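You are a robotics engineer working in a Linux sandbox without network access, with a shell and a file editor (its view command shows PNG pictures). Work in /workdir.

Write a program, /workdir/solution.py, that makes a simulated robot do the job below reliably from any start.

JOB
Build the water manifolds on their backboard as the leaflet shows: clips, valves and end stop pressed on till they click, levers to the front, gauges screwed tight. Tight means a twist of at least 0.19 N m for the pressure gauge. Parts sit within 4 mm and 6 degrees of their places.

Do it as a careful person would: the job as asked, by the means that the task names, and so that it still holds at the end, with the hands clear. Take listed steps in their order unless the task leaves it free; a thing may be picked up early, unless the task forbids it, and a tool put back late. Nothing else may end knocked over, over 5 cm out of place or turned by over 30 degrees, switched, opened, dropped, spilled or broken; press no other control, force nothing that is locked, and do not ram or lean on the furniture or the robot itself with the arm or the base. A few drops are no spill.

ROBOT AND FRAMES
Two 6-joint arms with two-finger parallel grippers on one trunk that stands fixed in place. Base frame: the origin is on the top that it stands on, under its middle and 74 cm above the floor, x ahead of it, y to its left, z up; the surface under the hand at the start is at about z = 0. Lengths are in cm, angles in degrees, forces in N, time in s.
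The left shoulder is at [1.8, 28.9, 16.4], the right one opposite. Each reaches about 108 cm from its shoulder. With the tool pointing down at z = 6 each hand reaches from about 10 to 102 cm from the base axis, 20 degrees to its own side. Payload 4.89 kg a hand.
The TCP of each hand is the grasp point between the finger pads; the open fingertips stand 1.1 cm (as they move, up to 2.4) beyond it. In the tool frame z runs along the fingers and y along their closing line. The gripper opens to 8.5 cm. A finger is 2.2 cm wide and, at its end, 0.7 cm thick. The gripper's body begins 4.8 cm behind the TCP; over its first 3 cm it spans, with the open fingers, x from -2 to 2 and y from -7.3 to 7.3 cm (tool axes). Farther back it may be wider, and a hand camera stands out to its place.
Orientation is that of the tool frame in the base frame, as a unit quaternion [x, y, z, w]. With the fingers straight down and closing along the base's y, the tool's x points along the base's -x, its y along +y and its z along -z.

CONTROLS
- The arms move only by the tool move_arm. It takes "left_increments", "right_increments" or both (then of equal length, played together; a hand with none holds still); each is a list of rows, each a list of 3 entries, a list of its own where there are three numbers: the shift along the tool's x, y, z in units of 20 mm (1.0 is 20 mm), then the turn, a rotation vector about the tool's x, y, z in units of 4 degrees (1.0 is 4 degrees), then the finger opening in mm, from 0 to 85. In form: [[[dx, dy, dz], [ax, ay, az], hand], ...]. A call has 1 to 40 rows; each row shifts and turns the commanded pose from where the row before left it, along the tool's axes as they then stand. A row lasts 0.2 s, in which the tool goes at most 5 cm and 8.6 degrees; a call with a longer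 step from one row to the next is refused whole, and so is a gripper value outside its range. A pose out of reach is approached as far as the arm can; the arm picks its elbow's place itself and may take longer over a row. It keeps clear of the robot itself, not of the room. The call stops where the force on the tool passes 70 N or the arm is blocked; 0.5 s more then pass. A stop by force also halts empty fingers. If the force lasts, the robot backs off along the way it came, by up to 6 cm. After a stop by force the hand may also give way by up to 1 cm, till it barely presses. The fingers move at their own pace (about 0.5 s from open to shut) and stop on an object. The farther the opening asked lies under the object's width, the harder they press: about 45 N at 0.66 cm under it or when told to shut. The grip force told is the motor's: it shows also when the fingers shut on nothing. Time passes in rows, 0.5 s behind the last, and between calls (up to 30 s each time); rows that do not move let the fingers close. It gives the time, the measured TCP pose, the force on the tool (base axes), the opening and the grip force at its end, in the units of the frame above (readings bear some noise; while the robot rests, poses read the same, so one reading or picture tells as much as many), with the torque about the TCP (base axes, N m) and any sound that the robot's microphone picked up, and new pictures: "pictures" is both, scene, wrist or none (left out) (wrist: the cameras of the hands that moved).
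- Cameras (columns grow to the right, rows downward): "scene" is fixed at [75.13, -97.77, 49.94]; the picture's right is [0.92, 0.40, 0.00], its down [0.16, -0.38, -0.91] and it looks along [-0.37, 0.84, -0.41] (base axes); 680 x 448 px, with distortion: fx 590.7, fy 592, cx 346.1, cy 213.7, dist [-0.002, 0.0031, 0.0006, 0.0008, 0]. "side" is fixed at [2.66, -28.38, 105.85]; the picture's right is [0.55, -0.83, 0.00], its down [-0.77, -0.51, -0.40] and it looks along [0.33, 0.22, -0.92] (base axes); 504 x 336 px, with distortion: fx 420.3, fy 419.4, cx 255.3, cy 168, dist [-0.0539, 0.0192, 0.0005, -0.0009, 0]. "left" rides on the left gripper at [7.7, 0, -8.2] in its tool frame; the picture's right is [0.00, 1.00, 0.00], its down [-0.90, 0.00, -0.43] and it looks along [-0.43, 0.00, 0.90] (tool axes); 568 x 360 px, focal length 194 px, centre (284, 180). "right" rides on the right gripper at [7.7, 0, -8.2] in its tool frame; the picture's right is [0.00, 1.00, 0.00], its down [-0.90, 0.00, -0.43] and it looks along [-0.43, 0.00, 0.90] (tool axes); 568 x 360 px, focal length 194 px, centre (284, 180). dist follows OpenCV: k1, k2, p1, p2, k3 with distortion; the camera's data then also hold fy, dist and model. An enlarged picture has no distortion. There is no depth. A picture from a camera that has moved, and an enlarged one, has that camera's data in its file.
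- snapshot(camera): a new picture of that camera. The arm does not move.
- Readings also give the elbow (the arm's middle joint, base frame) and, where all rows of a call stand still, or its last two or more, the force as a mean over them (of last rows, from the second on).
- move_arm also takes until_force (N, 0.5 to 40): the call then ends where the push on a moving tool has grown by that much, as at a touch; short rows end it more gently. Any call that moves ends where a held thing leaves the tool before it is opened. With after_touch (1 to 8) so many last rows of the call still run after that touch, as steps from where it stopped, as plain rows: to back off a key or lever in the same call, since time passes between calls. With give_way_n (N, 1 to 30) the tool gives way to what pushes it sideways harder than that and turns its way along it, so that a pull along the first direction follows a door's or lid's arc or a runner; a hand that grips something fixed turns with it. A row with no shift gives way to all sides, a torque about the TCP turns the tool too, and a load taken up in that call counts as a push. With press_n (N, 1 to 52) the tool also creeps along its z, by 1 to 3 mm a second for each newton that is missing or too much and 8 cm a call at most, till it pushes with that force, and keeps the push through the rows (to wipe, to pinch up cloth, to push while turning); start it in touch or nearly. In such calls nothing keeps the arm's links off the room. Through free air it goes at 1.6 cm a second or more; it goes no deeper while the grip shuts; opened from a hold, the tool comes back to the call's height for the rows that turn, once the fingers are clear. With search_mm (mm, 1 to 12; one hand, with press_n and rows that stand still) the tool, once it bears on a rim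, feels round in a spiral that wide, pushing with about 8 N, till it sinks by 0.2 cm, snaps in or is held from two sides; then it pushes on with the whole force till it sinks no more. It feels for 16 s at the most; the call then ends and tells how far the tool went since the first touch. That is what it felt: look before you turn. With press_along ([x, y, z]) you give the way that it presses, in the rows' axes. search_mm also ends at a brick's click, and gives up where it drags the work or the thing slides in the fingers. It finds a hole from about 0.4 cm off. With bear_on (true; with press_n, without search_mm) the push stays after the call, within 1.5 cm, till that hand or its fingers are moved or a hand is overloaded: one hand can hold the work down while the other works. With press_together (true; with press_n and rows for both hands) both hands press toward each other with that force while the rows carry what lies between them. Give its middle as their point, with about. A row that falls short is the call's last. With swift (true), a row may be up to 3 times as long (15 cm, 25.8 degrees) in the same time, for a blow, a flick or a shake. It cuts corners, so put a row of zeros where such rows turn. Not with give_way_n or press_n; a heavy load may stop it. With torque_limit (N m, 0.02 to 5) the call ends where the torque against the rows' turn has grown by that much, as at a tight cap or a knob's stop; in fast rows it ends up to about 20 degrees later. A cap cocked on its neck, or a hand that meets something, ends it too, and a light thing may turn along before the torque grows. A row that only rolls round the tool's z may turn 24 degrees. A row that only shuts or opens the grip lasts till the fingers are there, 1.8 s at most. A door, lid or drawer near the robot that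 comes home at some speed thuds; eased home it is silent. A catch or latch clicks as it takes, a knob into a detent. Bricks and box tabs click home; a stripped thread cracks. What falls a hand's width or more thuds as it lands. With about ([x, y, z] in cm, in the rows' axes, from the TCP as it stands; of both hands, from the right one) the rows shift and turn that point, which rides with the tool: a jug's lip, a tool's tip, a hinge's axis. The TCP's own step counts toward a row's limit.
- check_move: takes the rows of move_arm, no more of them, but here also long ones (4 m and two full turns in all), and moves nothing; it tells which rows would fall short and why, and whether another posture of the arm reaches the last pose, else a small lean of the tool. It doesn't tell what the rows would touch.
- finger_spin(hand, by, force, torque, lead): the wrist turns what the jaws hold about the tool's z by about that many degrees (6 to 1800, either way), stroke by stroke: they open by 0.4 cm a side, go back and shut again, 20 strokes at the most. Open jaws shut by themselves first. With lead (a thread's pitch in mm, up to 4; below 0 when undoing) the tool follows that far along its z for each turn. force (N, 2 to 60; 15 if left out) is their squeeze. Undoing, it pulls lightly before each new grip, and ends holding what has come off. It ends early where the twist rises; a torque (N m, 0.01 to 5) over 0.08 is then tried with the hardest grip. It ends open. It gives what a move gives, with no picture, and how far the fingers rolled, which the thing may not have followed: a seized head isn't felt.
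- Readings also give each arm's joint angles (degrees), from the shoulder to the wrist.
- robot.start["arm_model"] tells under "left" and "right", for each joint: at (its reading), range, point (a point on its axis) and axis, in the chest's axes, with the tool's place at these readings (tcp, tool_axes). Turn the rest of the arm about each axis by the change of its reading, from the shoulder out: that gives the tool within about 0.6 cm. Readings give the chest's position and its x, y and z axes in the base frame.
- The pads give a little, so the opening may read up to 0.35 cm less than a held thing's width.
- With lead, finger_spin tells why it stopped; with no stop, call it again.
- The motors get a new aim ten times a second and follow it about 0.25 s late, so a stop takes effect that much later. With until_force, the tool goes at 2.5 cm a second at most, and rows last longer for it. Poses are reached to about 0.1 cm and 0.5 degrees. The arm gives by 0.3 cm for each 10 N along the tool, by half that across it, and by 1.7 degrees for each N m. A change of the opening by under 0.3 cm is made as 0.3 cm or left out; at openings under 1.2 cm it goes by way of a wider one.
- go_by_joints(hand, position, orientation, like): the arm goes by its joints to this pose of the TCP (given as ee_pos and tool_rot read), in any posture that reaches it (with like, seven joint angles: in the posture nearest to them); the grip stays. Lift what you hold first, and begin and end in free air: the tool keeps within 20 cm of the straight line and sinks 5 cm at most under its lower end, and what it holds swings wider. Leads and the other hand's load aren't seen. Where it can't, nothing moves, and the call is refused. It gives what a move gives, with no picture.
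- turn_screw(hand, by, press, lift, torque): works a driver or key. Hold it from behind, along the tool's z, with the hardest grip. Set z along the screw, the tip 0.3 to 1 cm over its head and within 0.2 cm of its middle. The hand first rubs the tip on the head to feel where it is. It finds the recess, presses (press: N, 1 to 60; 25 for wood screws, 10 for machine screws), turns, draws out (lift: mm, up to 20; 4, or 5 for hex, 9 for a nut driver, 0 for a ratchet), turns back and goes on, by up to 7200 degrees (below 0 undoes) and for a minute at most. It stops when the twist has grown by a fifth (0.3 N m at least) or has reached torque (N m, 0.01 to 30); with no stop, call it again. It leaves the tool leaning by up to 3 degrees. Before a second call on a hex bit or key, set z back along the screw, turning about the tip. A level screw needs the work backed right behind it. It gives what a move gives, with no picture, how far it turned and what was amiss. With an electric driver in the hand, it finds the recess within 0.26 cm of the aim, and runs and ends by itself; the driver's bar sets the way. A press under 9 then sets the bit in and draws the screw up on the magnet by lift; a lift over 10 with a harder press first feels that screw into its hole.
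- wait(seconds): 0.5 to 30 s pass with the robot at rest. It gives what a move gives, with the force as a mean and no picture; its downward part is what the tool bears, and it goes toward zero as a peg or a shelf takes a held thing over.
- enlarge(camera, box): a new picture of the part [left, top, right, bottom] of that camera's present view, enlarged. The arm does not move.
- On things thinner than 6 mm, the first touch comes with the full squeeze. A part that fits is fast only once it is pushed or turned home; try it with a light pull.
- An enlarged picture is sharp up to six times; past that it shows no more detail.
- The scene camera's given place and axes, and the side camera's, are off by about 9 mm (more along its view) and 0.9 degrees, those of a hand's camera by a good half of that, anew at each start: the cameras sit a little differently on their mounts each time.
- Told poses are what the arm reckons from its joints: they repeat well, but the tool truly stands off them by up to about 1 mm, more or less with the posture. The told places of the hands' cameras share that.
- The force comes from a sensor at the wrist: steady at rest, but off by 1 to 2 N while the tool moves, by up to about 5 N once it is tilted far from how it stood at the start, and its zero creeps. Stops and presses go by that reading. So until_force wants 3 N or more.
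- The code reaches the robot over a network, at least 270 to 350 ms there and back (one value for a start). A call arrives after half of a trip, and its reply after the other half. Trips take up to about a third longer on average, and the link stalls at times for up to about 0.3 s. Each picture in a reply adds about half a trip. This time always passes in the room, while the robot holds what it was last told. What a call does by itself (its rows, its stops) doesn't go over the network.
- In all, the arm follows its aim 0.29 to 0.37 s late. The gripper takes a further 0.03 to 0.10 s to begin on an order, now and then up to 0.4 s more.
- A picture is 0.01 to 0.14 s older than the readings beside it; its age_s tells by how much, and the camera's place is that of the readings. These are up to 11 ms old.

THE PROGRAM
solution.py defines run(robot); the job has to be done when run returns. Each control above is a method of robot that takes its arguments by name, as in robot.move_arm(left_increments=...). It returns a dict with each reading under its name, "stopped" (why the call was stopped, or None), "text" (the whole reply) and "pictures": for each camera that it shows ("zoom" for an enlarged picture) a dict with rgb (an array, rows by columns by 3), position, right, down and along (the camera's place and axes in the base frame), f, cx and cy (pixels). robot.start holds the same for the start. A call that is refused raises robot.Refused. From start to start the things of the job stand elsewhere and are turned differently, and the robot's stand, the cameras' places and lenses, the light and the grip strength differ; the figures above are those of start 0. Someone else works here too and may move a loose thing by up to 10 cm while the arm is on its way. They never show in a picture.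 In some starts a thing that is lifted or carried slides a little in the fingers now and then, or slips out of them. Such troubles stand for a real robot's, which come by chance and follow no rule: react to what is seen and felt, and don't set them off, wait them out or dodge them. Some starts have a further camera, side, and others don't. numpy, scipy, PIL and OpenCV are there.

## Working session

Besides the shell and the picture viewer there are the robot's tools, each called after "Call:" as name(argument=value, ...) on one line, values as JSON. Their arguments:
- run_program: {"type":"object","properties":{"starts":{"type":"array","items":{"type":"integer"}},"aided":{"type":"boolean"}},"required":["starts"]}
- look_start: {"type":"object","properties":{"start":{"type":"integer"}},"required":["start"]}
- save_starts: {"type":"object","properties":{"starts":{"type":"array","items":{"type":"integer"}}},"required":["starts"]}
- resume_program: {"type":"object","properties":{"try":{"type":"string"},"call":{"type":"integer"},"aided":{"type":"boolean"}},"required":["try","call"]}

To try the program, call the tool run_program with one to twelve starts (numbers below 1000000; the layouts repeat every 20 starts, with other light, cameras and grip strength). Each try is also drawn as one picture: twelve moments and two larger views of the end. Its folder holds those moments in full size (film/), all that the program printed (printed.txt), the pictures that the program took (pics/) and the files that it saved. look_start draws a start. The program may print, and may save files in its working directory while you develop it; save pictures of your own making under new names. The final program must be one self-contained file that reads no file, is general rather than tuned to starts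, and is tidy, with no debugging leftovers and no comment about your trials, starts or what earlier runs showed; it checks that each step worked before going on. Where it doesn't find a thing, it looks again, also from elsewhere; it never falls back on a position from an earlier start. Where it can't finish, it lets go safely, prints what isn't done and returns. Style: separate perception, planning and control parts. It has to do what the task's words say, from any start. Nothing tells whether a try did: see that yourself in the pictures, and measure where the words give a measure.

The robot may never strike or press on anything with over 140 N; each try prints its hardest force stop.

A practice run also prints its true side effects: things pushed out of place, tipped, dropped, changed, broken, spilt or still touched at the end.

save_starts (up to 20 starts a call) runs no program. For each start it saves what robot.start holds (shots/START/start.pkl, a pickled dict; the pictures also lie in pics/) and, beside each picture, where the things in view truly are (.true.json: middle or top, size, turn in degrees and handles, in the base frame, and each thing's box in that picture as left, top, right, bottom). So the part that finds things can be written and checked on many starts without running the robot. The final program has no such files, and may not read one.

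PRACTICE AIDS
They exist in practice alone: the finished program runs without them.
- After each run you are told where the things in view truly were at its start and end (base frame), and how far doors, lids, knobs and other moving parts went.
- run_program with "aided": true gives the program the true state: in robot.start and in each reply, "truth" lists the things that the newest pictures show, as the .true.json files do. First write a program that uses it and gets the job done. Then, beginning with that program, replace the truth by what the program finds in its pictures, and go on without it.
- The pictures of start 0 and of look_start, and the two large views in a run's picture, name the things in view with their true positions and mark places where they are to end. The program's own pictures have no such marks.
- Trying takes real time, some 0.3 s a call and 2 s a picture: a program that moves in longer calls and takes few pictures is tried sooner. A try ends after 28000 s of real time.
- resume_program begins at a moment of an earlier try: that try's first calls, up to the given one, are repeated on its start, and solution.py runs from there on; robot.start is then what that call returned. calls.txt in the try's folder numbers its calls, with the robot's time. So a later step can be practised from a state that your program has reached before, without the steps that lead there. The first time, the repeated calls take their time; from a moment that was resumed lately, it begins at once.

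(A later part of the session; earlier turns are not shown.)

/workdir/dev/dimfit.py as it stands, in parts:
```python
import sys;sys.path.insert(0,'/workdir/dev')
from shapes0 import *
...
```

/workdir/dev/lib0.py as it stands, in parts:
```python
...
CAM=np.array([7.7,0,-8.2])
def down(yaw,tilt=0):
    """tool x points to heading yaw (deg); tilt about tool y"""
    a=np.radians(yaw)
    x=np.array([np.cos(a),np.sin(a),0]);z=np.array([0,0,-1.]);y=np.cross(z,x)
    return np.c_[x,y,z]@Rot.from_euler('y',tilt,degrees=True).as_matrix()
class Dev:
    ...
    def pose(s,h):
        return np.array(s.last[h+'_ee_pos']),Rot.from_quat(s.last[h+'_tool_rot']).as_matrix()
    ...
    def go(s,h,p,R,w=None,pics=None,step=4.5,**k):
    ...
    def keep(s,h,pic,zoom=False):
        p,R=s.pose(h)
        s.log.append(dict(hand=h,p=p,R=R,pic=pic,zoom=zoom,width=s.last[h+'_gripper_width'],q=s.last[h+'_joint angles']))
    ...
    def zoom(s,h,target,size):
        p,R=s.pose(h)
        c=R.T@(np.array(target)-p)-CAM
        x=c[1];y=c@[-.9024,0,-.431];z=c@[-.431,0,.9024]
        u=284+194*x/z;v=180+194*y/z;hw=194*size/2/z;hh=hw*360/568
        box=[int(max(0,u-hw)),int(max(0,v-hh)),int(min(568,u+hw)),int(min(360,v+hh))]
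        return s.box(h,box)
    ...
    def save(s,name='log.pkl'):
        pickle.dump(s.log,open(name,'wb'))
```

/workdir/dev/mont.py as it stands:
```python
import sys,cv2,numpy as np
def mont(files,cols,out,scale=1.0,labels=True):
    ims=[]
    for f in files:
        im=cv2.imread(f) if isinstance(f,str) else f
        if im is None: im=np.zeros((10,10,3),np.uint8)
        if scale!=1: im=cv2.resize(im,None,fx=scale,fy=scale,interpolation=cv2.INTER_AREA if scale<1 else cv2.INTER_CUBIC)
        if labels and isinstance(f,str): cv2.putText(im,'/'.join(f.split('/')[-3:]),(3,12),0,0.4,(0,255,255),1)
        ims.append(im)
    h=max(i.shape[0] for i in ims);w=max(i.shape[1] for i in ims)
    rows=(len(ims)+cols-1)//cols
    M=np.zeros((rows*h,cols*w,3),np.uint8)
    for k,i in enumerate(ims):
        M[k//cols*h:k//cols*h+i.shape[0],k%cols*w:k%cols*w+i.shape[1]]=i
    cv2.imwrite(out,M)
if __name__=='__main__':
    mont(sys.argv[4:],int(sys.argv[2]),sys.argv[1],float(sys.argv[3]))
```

Call:
run_program(starts=[0], aided=true)

```text
start 0: the program ran to its end; ended at 19 s after 16 calls; force stops 0; side effects: none; picture: runs/008_start0/film.png
truly, at the start (base frame, cm): hot manifold middle [28.6, -19.3, 2.8], turned -53.0 degrees; cold manifold middle [17.7, -24.8, 2.8], turned -41.0 degrees; saddle clip middle [49.2, -29.8, 1.1], turned -53.0 degrees; saddle clip middle [67.3, -24.0, 1.1], turned -29.0 degrees; ball valve middle [14.1, 11.2, 6.0], turned -24.0 degrees; ball valve middle [22.0, 14.3, 6.0], turned -24.0 degrees; ball valve middle [18.9, 22.2, 6.0], turned -24.0 degrees; ball valve middle [19.6, 8.8, 6.0], turned -24.0 degrees; ball valve middle [24.4, 19.8, 6.0], turned -24.0 degrees; end stop middle [16.7, 17.1, 3.3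], turned -24.0 degrees; pressure gauge middle [52.0, -44.4, 2.1], turned -71.0 degrees; pressure gauge middle [74.7, -37.7, 2.1], turned -164.0 degrees; manifold leaflet middle [56.1, 2.2, 13.3], turned -47.0 degrees; valve block middle [19.4, 15.9, 1.4], turned -24.0 degrees
truly, at the end (base frame, cm): hot manifold middle [28.6, -19.3, 2.8], turned -53.0 degrees; cold manifold middle [17.7, -24.8, 2.8], turned -41.0 degrees; saddle clip middle [49.2, -29.8, 1.1], turned -53.0 degrees; saddle clip middle [67.3, -24.0, 1.1], turned -29.0 degrees; ball valve middle [14.1, 11.2, 6.0], turned -24.0 degrees; ball valve middle [22.0, 14.3, 6.0], turned -24.0 degrees; ball valve middle [18.9, 22.2, 6.0], turned -24.0 degrees; ball valve middle [19.6, 8.8, 6.0], turned -24.0 degrees; ball valve middle [24.4, 19.8, 6.0], turned -24.0 degrees; end stop middle [16.7, 17.1, 3.3], turned -24.0 degrees; pressure gauge middle [52.0, -44.4, 2.1], turned -71.0 degrees; pressure gauge middle [74.7, -37.7, 2.1], turned -164.0 degrees; manifold leaflet middle [56.1, 2.2, 13.3], turned -47.0 degrees; valve block middle [19.4, 15.9, 1.4], turned -24.0 degrees
go right [ 45. -35.  28.] -> [ 45.   -35.    28.04] rot err 0.26 None [-9.6, -16.0, 0.0, 113.4, 97.6, 89.9, -33.8] [0.3, 0.4, -0.4]
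['stopped', 'text', '2.44 times; it has an f, cx and cy of its own', 'truth', 'pictures'] ['position', 'right', 'down', 'along', 'f', 'cx', 'cy', 'age_s', 'rgb']
go right [ 45. -35.  28.] -> [ 45.   -35.    28.01] rot err 0.66 None [-9.5, -15.5, 0.0, 112.9, 97.0, 90.1, 0.8] [0.2, -0.4, 0.4]
go right [ 45. -35.  28.] -> [ 45.02 -34.99  27.94] rot err 0.26 None [-9.6, -15.9, 0.0, 113.5, 97.8, 90.0, 54.4] [-0.1, 0.5, -0.2]
go right [ 45. -35.  28.] -> [ 45.02 -34.99  28.05] rot err 0.44 None [-9.5, -15.9, 0.0, 113.3, 97.7, 90.1, 54.3] [-0.3, -0.3, -0.3]
go right [ 45. -35.  28.] -> [ 44.96 -35.02  27.97] rot err 0.45 None [-9.9, -15.9, 0.0, 113.4, 97.4, 89.6, 54.4] [0.0, -0.1, 0.0]
go right [ 45. -35.  28.] -> [ 45.03 -34.97  27.95] rot err 0.53 None [-9.3, -15.5, 0.0, 113.0, 97.3, 90.4, 54.5] [0.2, -0.3, 0.1]
dict_keys(['stopped', 'text', 'right hand would fall short', 'truth', 'pictures']) right hand would fall short: row 2 (row 2: the arm would meet the robot's body; short by 41.1 cm and 0.0 degrees; another posture of the arm reaches the last pose)
```

```bash
cd /workdir; cat > /tmp/a.py <<'E'
import sys;sys.path.insert(0,'/workdir/dev')
import pickle,numpy as np
from core import *
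from mont import mont
S=pickle.load(open('runs/008_start0/sil.pkl','rb'));ims=[]
for k,(p,R,w,z) in enumerate(S):
    ax=0 if k<2 else 1; half=11 if k!=1 else 18; z0,z1=(-18,4) if k!=1 else (-32,4); s=500/(2*half)
    a,b=np.meshgrid(np.arange(500)/s-half,np.arange(500)/s+z0)
    P=np.zeros((500,500,3));P[...,ax]=a;P[...,2]=b;W=P@R.T+p-np.array(z['position'])
    d=W@z['along'];u=z['cx']-.5+z['f']*(W@z['right'])/d;v=z['cy']-.5+z['f']*(W@z['down'])/d
    im=cv2.remap(z['rgb'][:,:,::-1].copy(),u.astype('f4'),v.astype('f4'),cv2.INTER_CUBIC);im=(255*(im/255.)**.55).astype('u1')
    st=2 if k!=1 else 4
    for t in range(-32,20,st):
        x=int((t+half)*s);y=int((t-z0)*s)
        if 0<=x<500: im[::4,x]=(0,255,0);cv2.putText(im,str(t),(x+2,495),0,.35,(0,0,255))
        if 0<=y<500: im[y,::4]=(0,255,0);cv2.putText(im,str(t),(2,y-2),0,.35,(0,0,255))
    cv2.putText(im,'w=%.2f'%w,(400,15),0,.5,(0,0,255));ims.append(im)
mont(ims,3,'v/a.png')
E
python3 /tmp/a.py
```

```text
(no output)
```

View /workdir/v/a.png

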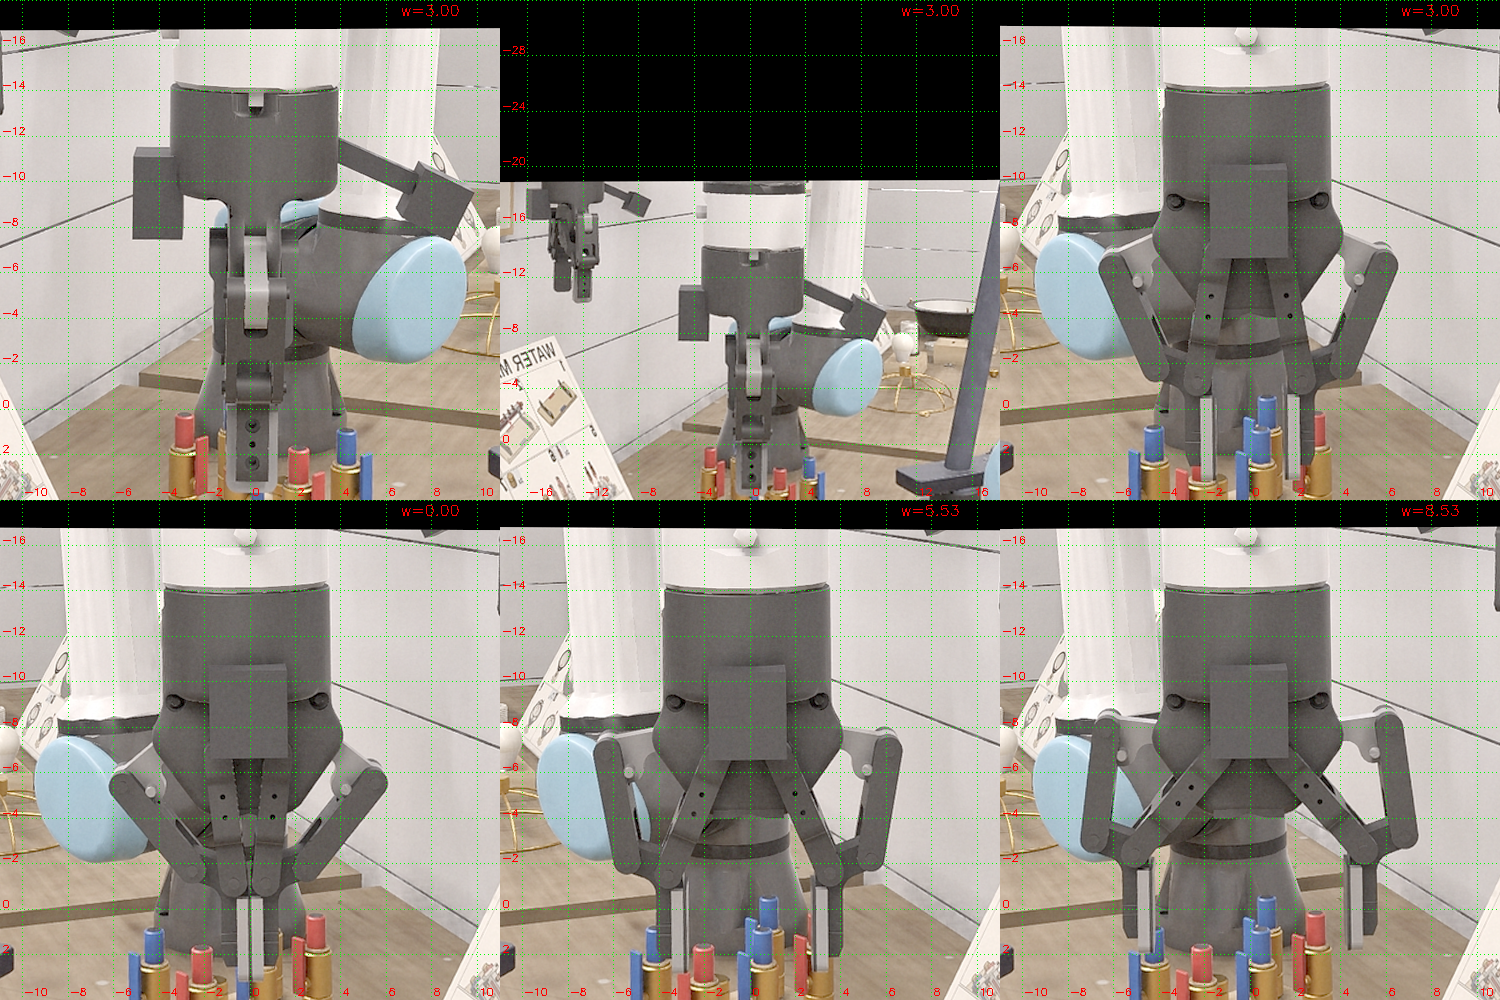

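```bash
cd /workdir
cat > dev/e7.py <<'E'
import builtins
def run(robot):
    global print
    print=lambda *a,**k:None
    d=Dev(robot);truth={}
    def note(r):
        for t in r.get('truth',[]) or []: truth[(t['name'],round(t['centre'][0]),round(t['centre'][1]))]=t
    note(robot.start)
    def tile(h,b):
        r=robot.enlarge(camera=h,box=b);d.keep(h,r['pictures']['zoom'],True);note(r)
    for h,s in(('left',1),('right',-1)):
        p,R=d.pose(h);d.go(h,[p[0],p[1],max(p[2],42)],R)
        if d.last[h+'_joint angles'][5]<0:
            d.last=robot.go_by_joints(hand=h,position=[40,50*s,42],orientation=[0,1,0,0],like=[-20,0,0,90,90,90,-20])
    for h,s in(('left',1),('right',-1)):
        note(d.go(h,[30,20*s,42],down(180),pics='wrist'))
        for y in(0,100):
            for x in(10,180,350): tile(h,[x,y,x+208,y+132])
    T=list(truth.values())
    lf=[t for t in T if t['name']=='manifold leaflet'][0];bl=[t for t in T if t['name']=='valve block'][0]
    def tryaim(h,c,yaw,dist,tilt,size):
        R=down(yaw,tilt);p=np.array(c)-R@np.array([-0.431,0,0.9024])*dist-R@CAM
        rows=d.rows(h,p,R)
        if len(rows)>40 or h+' hand would fall short' in robot.check_move(**{h+'_increments':rows}): return False
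        d.go(h,p,R);d.last=robot.wait(seconds=.5);d.zoom(h,c,size);return True
    n=0
    for yaw in(bl['yaw']-90,bl['yaw']-150,bl['yaw']+150,180,120):
        if n<2 and abs((yaw+180)%360-180)>70: n+=tryaim('left',bl['centre'][:2]+[4],yaw,33,0,36)
    d.go('left',[30,20,42],down(180))
    h='right' if lf['yaw']>-100 else 'left'
    ok=tryaim(h,lf['centre'],lf['yaw']-90,42,0,60)
    d.save();pickle.dump(T,open('truth.pkl','wb'));builtins.print(n,ok,len(T))
E
cat dev/lib0.py dev/e7.py > solution.py; grep -n -i "stroke" runs/007_start0/printed.txt | cut -c1-400 | head -5
```

```text
1:## spin 331.1 [47.35, -13.89, 11.61] 153.4 F [1.0, -0.3, 0.4] M [0.03, 0.12, 0.0] w 6.45 0.0 None ['fingers rolled: 900.0', 'strokes: 6'] ['fingers rolled', 'strokes']
3:## spin 394.0 [47.38, -13.88, 11.38] 88.6 F [0.9, -0.3, 0.1] M [0.04, 0.11, -0.01] w 6.45 0.0 the twist at the wrist rose to the torque asked for ['fingers rolled: 665.0', 'strokes: 6', 'stopped: the twist at the wrist rose to the torque asked for'] ['fingers rolled', 'strokes']
5:## spin 407.4 [47.38, -13.89, 11.43] 89.5 F [0.8, -0.7, -0.1] M [0.1, 0.1, -0.03] w 6.45 0.0 the twist at the wrist rose to the torque asked for ['fingers rolled: 0.0', 'strokes: 2', 'stopped: the twist at the wrist rose to the torque asked for'] ['fingers rolled', 'strokes']
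```

Call:
run_program(starts=[102,103,108,112,114,117,119,105,115,109], aided=true)

```text
start 102: the program ran to its end; ended at 32 s after 29 calls; force stops 0; side effects: none; picture: runs/009_start102/film.png
truly, at the start (base frame, cm): hot manifold middle [28.7, 19.8, 2.8], turned -133.0 degrees; cold manifold middle [20.6, 26.5, 2.8], turned -146.0 degrees; saddle clip middle [20.4, -8.8, 1.1], turned -126.0 degrees; saddle clip middle [26.4, -7.0, 1.1], turned -138.0 degrees; ball valve middle [55.7, 46.7, 6.0], turned -164.0 degrees; ball valve middle [51.6, 39.2, 6.0], turned -164.0 degrees; ball valve middle [59.1, 35.1, 6.0], turned -164.0 degrees; ball valve middle [47.5, 44.7, 2.9], turned 173.0 degrees; ball valve middle [53.3, 33.5, 6.0], turned -164.0 degrees; end stop middle [57.5, 40.5, 3.3], turned -164.0 degrees; pressure gauge middle [-0.8, -10.9, 2.1], turned -168.0 degrees; pressure gauge middle [6.2, -14.9, 2.1], turned -135.0 degrees; manifold leaflet middle [56.6, 2.2, 13.3], turned -134.0 degrees; valve block middle [54.6, 39.6, 1.4], turned -164.0 degrees
truly, at the end (base frame, cm): hot manifold middle [28.7, 19.8, 2.8], turned -133.0 degrees; cold manifold middle [20.6, 26.5, 2.8], turned -146.0 degrees; saddle clip middle [20.4, -8.8, 1.1], turned -126.0 degrees; saddle clip middle [26.4, -7.0, 1.1], turned -138.0 degrees; ball valve middle [55.7, 46.7, 6.0], turned -164.0 degrees; ball valve middle [51.6, 39.2, 6.0], turned -164.0 degrees; ball valve middle [59.1, 35.1, 6.0], turned -164.0 degrees; ball valve middle [47.5, 44.7, 2.9], turned 173.0 degrees; ball valve middle [53.3, 33.5, 6.0], turned -164.0 degrees; end stop middle [57.5, 40.5, 3.3], turned -164.0 degrees; pressure gauge middle [-0.8, -10.9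, 2.1], turned -168.0 degrees; pressure gauge middle [6.2, -14.9, 2.1], turned -135.0 degrees; manifold leaflet middle [56.6, 2.2, 13.3], turned -134.0 degrees
2 True 14

start 103: the program ran to its end; ended at 31 s after 29 calls; force stops 0; side effects: none; picture: runs/009_start103/film.png
truly, at the start (base frame, cm): hot manifold middle [27.5, -0.9, 2.8], turned -83.0 degrees; cold manifold middle [16.1, 13.3, 2.8], turned -96.0 degrees; saddle clip middle [33.4, -22.7, 1.1], turned -88.0 degrees; saddle clip middle [37.0, -30.4, 1.1], turned -105.0 degrees; ball valve middle [29.2, 37.7, 6.0], turned -60.0 degrees; ball valve middle [35.0, 37.7, 2.9], turned 103.0 degrees; ball valve middle [39.6, 43.6, 6.0], turned -60.0 degrees; ball valve middle [32.1, 32.5, 6.0], turned -60.0 degrees; ball valve middle [42.6, 38.4, 6.0], turned -60.0 degrees; end stop middle [34.8, 40.9, 3.3], turned -60.0 degrees; pressure gauge middle [24.1, -31.3, 2.1], turned -75.0 degrees; pressure gauge middle [31.0, -38.7, 2.1], turned -58.0 degrees; manifold leaflet middle [60.1, -4.1, 13.3], turned -98.0 degrees; valve block middle [36.3, 38.3, 1.4], turned -60.0 degrees
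truly, at the end (base frame, cm): hot manifold middle [27.5, -0.9, 2.8], turned -83.0 degrees; cold manifold middle [16.1, 13.3, 2.8], turned -96.0 degrees; saddle clip middle [33.4, -22.7, 1.1], turned -88.0 degrees; saddle clip middle [37.0, -30.4, 1.1], turned -105.0 degrees; ball valve middle [29.2, 37.7, 6.0], turned -60.0 degrees; ball valve middle [35.0, 37.7, 2.9], turned 103.0 degrees; ball valve middle [39.6, 43.6, 6.0], turned -60.0 degrees; ball valve middle [32.1, 32.5, 6.0], turned -60.0 degrees; ball valve middle [42.6, 38.4, 6.0], turned -60.0 degrees; end stop middle [34.8, 40.9, 3.3], turned -60.0 degrees; pressure gauge middle [24.1, -31.3, 2.1], turned -75.0 degrees; pressure gauge middle [31.0, -38.7, 2.1], turned -58.0 degrees; manifold leaflet middle [60.1, -4.1, 13.3], turned -98.0 degrees
2 True 14

start 108: the program ran to its end; ended at 31 s after 29 calls; force stops 0; side effects: none; picture: runs/009_start108/film.png
truly, at the start (base frame, cm): hot manifold middle [29.8, -20.2, 2.8], turned -48.0 degrees; cold manifold middle [15.0, -20.9, 2.8], turned 140.0 degrees; saddle clip middle [52.1, -32.8, 1.1], turned -50.0 degrees; saddle clip middle [59.1, -34.2, 1.1], turned -31.0 degrees; ball valve middle [8.6, 10.0, 6.0], turned -41.0 degrees; ball valve middle [17.1, 10.6, 6.0], turned -41.0 degrees; ball valve middle [16.0, 16.8, 2.9], turned 54.0 degrees; ball valve middle [13.1, 6.1, 6.0], turned -41.0 degrees; ball valve middle [21.0, 15.1, 6.0], turned -41.0 degrees; end stop middle [12.9, 14.9, 3.3], turned -41.0 degrees; pressure gauge middle [51.3, -43.9, 2.1], turned -29.0 degrees; pressure gauge middle [74.0, -32.0, 2.1], turned -25.0 degrees; manifold leaflet middle [62.0, -4.3, 13.3], turned -41.0 degrees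; valve block middle [15.1, 12.9, 1.4], turned -41.0 degrees
truly, at the end (base frame, cm): hot manifold middle [29.8, -20.2, 2.8], turned -48.0 degrees; cold manifold middle [15.0, -20.9, 2.8], turned 140.0 degrees; saddle clip middle [52.1, -32.8, 1.1], turned -50.0 degrees; saddle clip middle [59.1, -34.2, 1.1], turned -31.0 degrees; ball valve middle [8.6, 10.0, 6.0], turned -41.0 degrees; ball valve middle [17.1, 10.6, 6.0], turned -41.0 degrees; ball valve middle [16.0, 16.8, 2.9], turned 54.0 degrees; ball valve middle [13.1, 6.1, 6.0], turned -41.0 degrees; ball valve middle [21.0, 15.1, 6.0], turned -41.0 degrees; end stop middle [12.9, 14.9, 3.3], turned -41.0 degrees; pressure gauge middle [51.3, -43.9, 2.1], turned -29.0 degrees; pressure gauge middle [74.0, -32.0, 2.1], turned -25.0 degrees; manifold leaflet middle [62.0, -4.3, 13.3], turned -41.0 degrees; valve block middle [15.1, 12.9, 1.4], turned -41.0 degrees
2 True 14

start 112: the program ran to its end; ended at 31 s after 29 calls; force stops 0; side effects: none; picture: runs/009_start112/film.png
truly, at the start (base frame, cm): hot manifold middle [25.9, 4.3, 2.8], turned -90.0 degrees; cold manifold middle [15.1, 3.7, 2.8], turned -78.0 degrees; saddle clip middle [37.2, -18.5, 1.1], turned -68.0 degrees; saddle clip middle [41.4, -28.4, 1.1], turned -105.0 degrees; ball valve middle [27.4, 42.6, 6.0], turned -106.0 degrees; ball valve middle [31.5, 35.2, 6.0], turned -106.0 degrees; ball valve middle [39.0, 39.3, 6.0], turned -106.0 degrees; ball valve middle [25.8, 36.9, 6.0], turned -106.0 degrees; ball valve middle [42.2, 29.3, 1.1], turned -43.0 degrees; end stop middle [33.6, 40.8, 3.3], turned -106.0 degrees; pressure gauge middle [25.4, -28.2, 2.1], turned -104.0 degrees;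 pressure gauge middle [54.0, -30.9, 2.1], turned -107.0 degrees; manifold leaflet middle [62.4, 1.6, 13.3], turned -89.0 degrees; valve block middle [32.8, 37.9, 1.4], turned -106.0 degrees
truly, at the end (base frame, cm): hot manifold middle [25.9, 4.3, 2.8], turned -90.0 degrees; cold manifold middle [15.1, 3.7, 2.8], turned -78.0 degrees; saddle clip middle [37.2, -18.5, 1.1], turned -68.0 degrees; saddle clip middle [41.4, -28.4, 1.1], turned -105.0 degrees; ball valve middle [27.4, 42.6, 6.0], turned -106.0 degrees; ball valve middle [31.5, 35.2, 6.0], turned -106.0 degrees; ball valve middle [39.0, 39.3, 6.0], turned -106.0 degrees; ball valve middle [25.8, 36.9, 6.0], turned -106.0 degrees; ball valve middle [42.2, 29.3, 1.1], turned -43.0 degrees; end stop middle [33.6, 40.8, 3.3], turned -106.0 degrees; pressure gauge middle [25.4, -28.2, 2.1], turned -104.0 degrees; pressure gauge middle [54.0, -30.9, 2.1], turned -107.0 degrees; manifold leaflet middle [62.4, 1.6, 13.3], turned -89.0 degrees; valve block middle [32.8, 37.9, 1.4], turned -106.0 degrees
2 True 14

start 114: the program ran to its end; ended at 28 s after 29 calls; force stops 0; side effects: none; picture: runs/009_start114/film.png
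truly, at the start (base frame, cm): hot manifold middle [30.6, -18.2, 2.8], turned -44.0 degrees; cold manifold middle [18.5, -26.3, 2.8], turned -46.0 degrees; saddle clip middle [44.2, -36.8, 1.1], turned -57.0 degrees; saddle clip middle [61.2, -29.7, 1.1], turned -34.0 degrees; ball valve middle [6.0, 9.7, 6.0], turned -45.0 degrees; ball valve middle [14.5, 9.7, 6.0], turned -45.0 degrees; ball valve middle [14.6, 18.2, 6.0], turned -45.0 degrees; ball valve middle [12.3, 3.6, 3.0], turned -44.0 degrees; ball valve middle [18.8, 13.9, 6.0], turned -45.0 degrees; end stop middle [10.6, 14.3, 3.3], turned -45.0 degrees; pressure gauge middle [60.1, -44.3, 2.1], turned 160.0 degrees; pressure gauge middle [71.8, -37.6, 2.1], turned -56.0 degrees; manifold leaflet middle [54.8, 0.0, 13.3], turned -43.0 degrees; valve block middle [12.7, 12.1, 1.4], turned -45.0 degrees
truly, at the end (base frame, cm): hot manifold middle [30.6, -18.2, 2.8], turned -44.0 degrees; cold manifold middle [18.5, -26.3, 2.8], turned -46.0 degrees; saddle clip middle [44.2, -36.8, 1.1], turned -57.0 degrees; saddle clip middle [61.2, -29.7, 1.1], turned -34.0 degrees; ball valve middle [6.0, 9.7, 6.0], turned -45.0 degrees; ball valve middle [14.5, 9.7, 6.0], turned -45.0 degrees; ball valve middle [14.6, 18.2, 6.0], turned -45.0 degrees; ball valve middle [12.3, 3.6, 3.0], turned -44.0 degrees; ball valve middle [18.8, 13.9, 6.0], turned -45.0 degrees; end stop middle [10.6, 14.3, 3.3], turned -45.0 degrees; pressure gauge middle [60.1, -44.3, 2.1], turned 160.0 degrees; pressure gauge middle [71.8, -37.6, 2.1], turned -56.0 degrees; manifold leaflet middle [54.8, 0.0, 13.3], turned -43.0 degrees
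2 True 14

start 117: the program ran to its end; ended at 30 s after 29 calls; force stops 0; side effects: none; picture: runs/009_start117/film.png
truly, at the start (base frame, cm): hot manifold middle [26.7, 6.4, 2.8], turned -93.0 degrees; cold manifold middle [16.5, 8.4, 2.8], turned -86.0 degrees; saddle clip middle [27.6, -19.2, 1.1], turned -107.0 degrees; saddle clip middle [37.7, -28.8, 1.1], turned -106.0 degrees; ball valve middle [40.5, 37.4, 6.0], turned -55.0 degrees; ball valve middle [48.9, 35.9, 6.0], turned -55.0 degrees; ball valve middle [51.0, 41.5, 3.0], turned 112.0 degrees; ball valve middle [43.4, 29.9, 3.0], turned -110.0 degrees; ball valve middle [53.8, 39.3, 6.0], turned -55.0 degrees; end stop middle [45.8, 41.1, 3.3], turned -55.0 degrees; pressure gauge middle [24.1, -34.9, 2.1], turned -110.0 degrees; pressure gauge middle [47.2, -37.4, 2.1], turned -110.0 degrees; manifold leaflet middle [60.2, -2.6, 13.3], turned -98.0 degrees; valve block middle [47.5, 38.6, 1.4], turned -55.0 degrees
truly, at the end (base frame, cm): hot manifold middle [26.7, 6.4, 2.8], turned -93.0 degrees; cold manifold middle [16.5, 8.4, 2.8], turned -86.0 degrees; saddle clip middle [27.6, -19.2, 1.1], turned -107.0 degrees; saddle clip middle [37.7, -28.8, 1.1], turned -106.0 degrees; ball valve middle [40.5, 37.4, 6.0], turned -55.0 degrees; ball valve middle [48.9, 35.9, 6.0], turned -55.0 degrees; ball valve middle [51.0, 41.5, 3.0], turned 112.0 degrees; ball valve middle [43.4, 29.9, 3.0], turned -110.0 degrees; ball valve middle [53.8, 39.3, 6.0], turned -55.0 degrees; end stop middle [45.8, 41.1, 3.3], turned -55.0 degrees; pressure gauge middle [24.1, -34.9, 2.1], turned -110.0 degrees; pressure gauge middle [47.2, -37.4, 2.1], turned -110.0 degrees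; manifold leaflet middle [60.2, -2.6, 13.3], turned -98.0 degrees
2 True 14

start 119: the program ran to its end; ended at 31 s after 29 calls; force stops 0; side effects: none; picture: runs/009_start119/film.png
truly, at the start (base frame, cm): hot manifold middle [21.6, -12.1, 2.8], turned -52.0 degrees; cold manifold middle [18.6, -24.0, 2.8], turned -48.0 degrees; saddle clip middle [56.1, -26.0, 1.1], turned -36.0 degrees; saddle clip middle [59.6, -34.2, 1.1], turned -54.0 degrees; ball valve middle [12.2, 10.7, 6.0], turned -26.0 degrees; ball valve middle [20.3, 13.4, 6.0], turned -26.0 degrees; ball valve middle [17.5, 21.5, 6.0], turned -26.0 degrees; ball valve middle [19.8, 5.9, 3.0], turned -21.0 degrees; ball valve middle [22.9, 18.8, 6.0], turned -26.0 degrees; end stop middle [15.1, 16.5, 3.3], turned -26.0 degrees; pressure gauge middle [49.0, -45.6, 2.1], turned -76.0 degrees; pressure gauge middle [73.0, -30.5, 2.1], turned -63.0 degrees; manifold leaflet middle [55.4, 3.6, 13.3], turned -45.0 degrees; valve block middle [17.8, 15.2, 1.4], turned -26.0 degrees
truly, at the end (base frame, cm): hot manifold middle [21.6, -12.1, 2.8], turned -52.0 degrees; cold manifold middle [18.6, -24.0, 2.8], turned -48.0 degrees; saddle clip middle [56.1, -26.0, 1.1], turned -36.0 degrees; saddle clip middle [59.6, -34.2, 1.1], turned -54.0 degrees; ball valve middle [12.2, 10.7, 6.0], turned -26.0 degrees; ball valve middle [20.3, 13.4, 6.0], turned -26.0 degrees; ball valve middle [17.5, 21.5, 6.0], turned -26.0 degrees; ball valve middle [19.8, 5.9, 3.0], turned -21.0 degrees; ball valve middle [22.9, 18.8, 6.0], turned -26.0 degrees; end stop middle [15.1, 16.5, 3.3], turned -26.0 degrees; pressure gauge middle [49.0, -45.6, 2.1], turned -76.0 degrees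; pressure gauge middle [73.0, -30.5, 2.1], turned -63.0 degrees; manifold leaflet middle [55.4, 3.6, 13.3], turned -45.0 degrees; valve block middle [17.8, 15.2, 1.4], turned -26.0 degrees
2 True 14

start 105: the program ran to its end; ended at 33 s after 29 calls; force stops 0; side effects: none; picture: runs/009_start105/film.png
truly, at the start (base frame, cm): hot manifold middle [23.8, -17.4, 2.8], turned -47.0 degrees; cold manifold middle [15.3, -21.2, 2.8], turned -39.0 degrees; saddle clip middle [50.5, -32.3, 1.1], turned -19.0 degrees; saddle clip middle [63.7, -37.0, 1.1], turned -17.0 degrees; ball valve middle [8.1, 16.4, 6.0], turned -73.0 degrees; ball valve middle [15.5, 12.4, 6.0], turned -73.0 degrees; ball valve middle [19.6, 19.8, 6.0], turned -73.0 degrees; ball valve middle [9.8, 10.6, 6.0], turned -73.0 degrees; ball valve middle [21.3, 14.1, 6.0], turned -73.0 degrees; end stop middle [14.3, 18.2, 3.3], turned -73.0 degrees; pressure gauge middle [50.8, -43.4, 2.1], turned -39.0 degrees; pressure gauge middle [71.0, -28.7, 2.1], turned -54.0 degrees; manifold leaflet middle [52.9, 6.7, 13.3], turned -43.0 degrees; valve block middle [15.1, 15.4, 1.4], turned -73.0 degrees
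truly, at the end (base frame, cm): hot manifold middle [23.8, -17.4, 2.8], turned -47.0 degrees; cold manifold middle [15.3, -21.2, 2.8], turned -39.0 degrees; saddle clip middle [50.5, -32.3, 1.1], turned -19.0 degrees; saddle clip middle [63.7, -37.0, 1.1], turned -17.0 degrees; ball valve middle [8.1, 16.4, 6.0], turned -73.0 degrees; ball valve middle [15.5, 12.4, 6.0], turned -73.0 degrees; ball valve middle [19.6, 19.8, 6.0], turned -73.0 degrees; ball valve middle [9.8, 10.6, 6.0], turned -73.0 degrees; ball valve middle [21.3, 14.1, 6.0], turned -73.0 degrees; end stop middle [14.3, 18.2, 3.3], turned -73.0 degrees; pressure gauge middle [50.8, -43.4, 2.1], turned -39.0 degrees; pressure gauge middle [71.0, -28.7, 2.1], turned -54.0 degrees; manifold leaflet middle [52.9, 6.7, 13.3], turned -43.0 degrees; valve block middle [15.1, 15.4, 1.4], turned -73.0 degrees
2 True 14

start 115: the program ran to its end; ended at 29 s after 29 calls; force stops 0; side effects: none; picture: runs/009_start115/film.png
truly, at the start (base frame, cm): hot manifold middle [27.1, 2.0, 2.8], turned -92.0 degrees; cold manifold middle [15.0, 6.3, 2.8], turned 102.0 degrees; saddle clip middle [36.4, -19.8, 1.1], turned -90.0 degrees; saddle clip middle [33.3, -24.0, 1.1], turned -91.0 degrees; ball valve middle [38.1, 39.5, 6.0], turned -69.0 degrees; ball valve middle [45.9, 36.0, 6.0], turned -69.0 degrees; ball valve middle [49.3, 43.8, 6.0], turned -69.0 degrees; ball valve middle [40.3, 33.9, 6.0], turned -69.0 degrees; ball valve middle [51.5, 38.1, 6.0], turned -69.0 degrees; end stop middle [44.1, 41.8, 3.3], turned -69.0 degrees; pressure gauge middle [23.9, -29.8, 2.1], turned -106.0 degrees; pressure gauge middle [41.0, -35.8, 2.1], turned -118.0 degrees; manifold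 leaflet middle [60.1, -6.6, 13.3], turned -96.0 degrees; valve block middle [45.2, 39.0, 1.4], turned -69.0 degrees
truly, at the end (base frame, cm): hot manifold middle [27.1, 2.0, 2.8], turned -92.0 degrees; cold manifold middle [15.0, 6.3, 2.8], turned 102.0 degrees; saddle clip middle [36.4, -19.8, 1.1], turned -90.0 degrees; saddle clip middle [33.3, -24.0, 1.1], turned -91.0 degrees; ball valve middle [38.1, 39.5, 6.0], turned -69.0 degrees; ball valve middle [45.9, 36.0, 6.0], turned -69.0 degrees; ball valve middle [49.3, 43.8, 6.0], turned -69.0 degrees; ball valve middle [40.3, 33.9, 6.0], turned -69.0 degrees; ball valve middle [51.5, 38.1, 6.0], turned -69.0 degrees; end stop middle [44.1, 41.8, 3.3], turned -69.0 degrees; pressure gauge middle [23.9, -29.8, 2.1], turned -106.0 degrees; pressure gauge middle [41.0, -35.8, 2.1], turned -118.0 degrees; manifold leaflet middle [60.1, -6.6, 13.3], turned -96.0 degrees
2 True 14

start 109: the program ran to its end; ended at 33 s after 29 calls; force stops 0; side effects: none; picture: runs/009_start109/film.png
truly, at the start (base frame, cm): hot manifold middle [27.5, 11.2, 2.8], turned -90.0 degrees; cold manifold middle [19.1, -1.7, 2.8], turned -100.0 degrees; saddle clip middle [38.5, -18.6, 1.1], turned -120.0 degrees; saddle clip middle [34.5, -30.2, 1.1], turned -82.0 degrees; ball valve middle [32.7, 43.3, 6.0], turned -85.0 degrees; ball valve middle [39.2, 37.9, 6.0], turned -85.0 degrees; ball valve middle [44.7, 44.4, 6.0], turned -85.0 degrees; ball valve middle [33.3, 37.3, 6.0], turned -85.0 degrees; ball valve middle [45.2, 38.4, 6.0], turned -85.0 degrees; end stop middle [39.2, 43.9, 3.3], turned -85.0 degrees; pressure gauge middle [20.9, -26.0, 2.1], turned 83.0 degrees; pressure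 gauge middle [51.5, -31.9, 2.1], turned -166.0 degrees; manifold leaflet middle [62.2, -2.0, 13.3], turned -92.0 degrees; valve block middle [39.4, 40.9, 1.4], turned -85.0 degrees
truly, at the end (base frame, cm): hot manifold middle [27.5, 11.2, 2.8], turned -90.0 degrees; cold manifold middle [19.1, -1.7, 2.8], turned -100.0 degrees; saddle clip middle [38.5, -18.6, 1.1], turned -120.0 degrees; saddle clip middle [34.5, -30.2, 1.1], turned -82.0 degrees; ball valve middle [32.7, 43.3, 6.0], turned -85.0 degrees; ball valve middle [39.2, 37.9, 6.0], turned -85.0 degrees; ball valve middle [44.7, 44.4, 6.0], turned -85.0 degrees; ball valve middle [33.3, 37.3, 6.0], turned -85.0 degrees; ball valve middle [45.2, 38.4, 6.0], turned -85.0 degrees; end stop middle [39.2, 43.9, 3.3], turned -85.0 degrees; pressure gauge middle [20.9, -26.0, 2.1], turned 83.0 degrees; pressure gauge middle [51.5, -31.9, 2.1], turned -166.0 degrees; manifold leaflet middle [62.2, -2.0, 13.3], turned -92.0 degrees
2 True 14
```

```bash
cd /workdir
cat > /tmp/a.py <<'E'
import sys;sys.path.insert(0,'/workdir/dev')
import pickle,numpy as np
from mont import mont
S=[102,103,108,112,114,117,119,105,115,109]
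L={s:pickle.load(open(f'runs/009_start{s}/log.pkl','rb')) for s in S}
mont([L[s][14]['pic']['rgb'][:,:,::-1] for s in S[:9]],3,'v/a.png')
mont([L[s][16]['pic']['rgb'][::-1,::-1,::-1] for s in S[1:]],3,'v/b.png')
E
python3 /tmp/a.py
```

```text
(no output)
```

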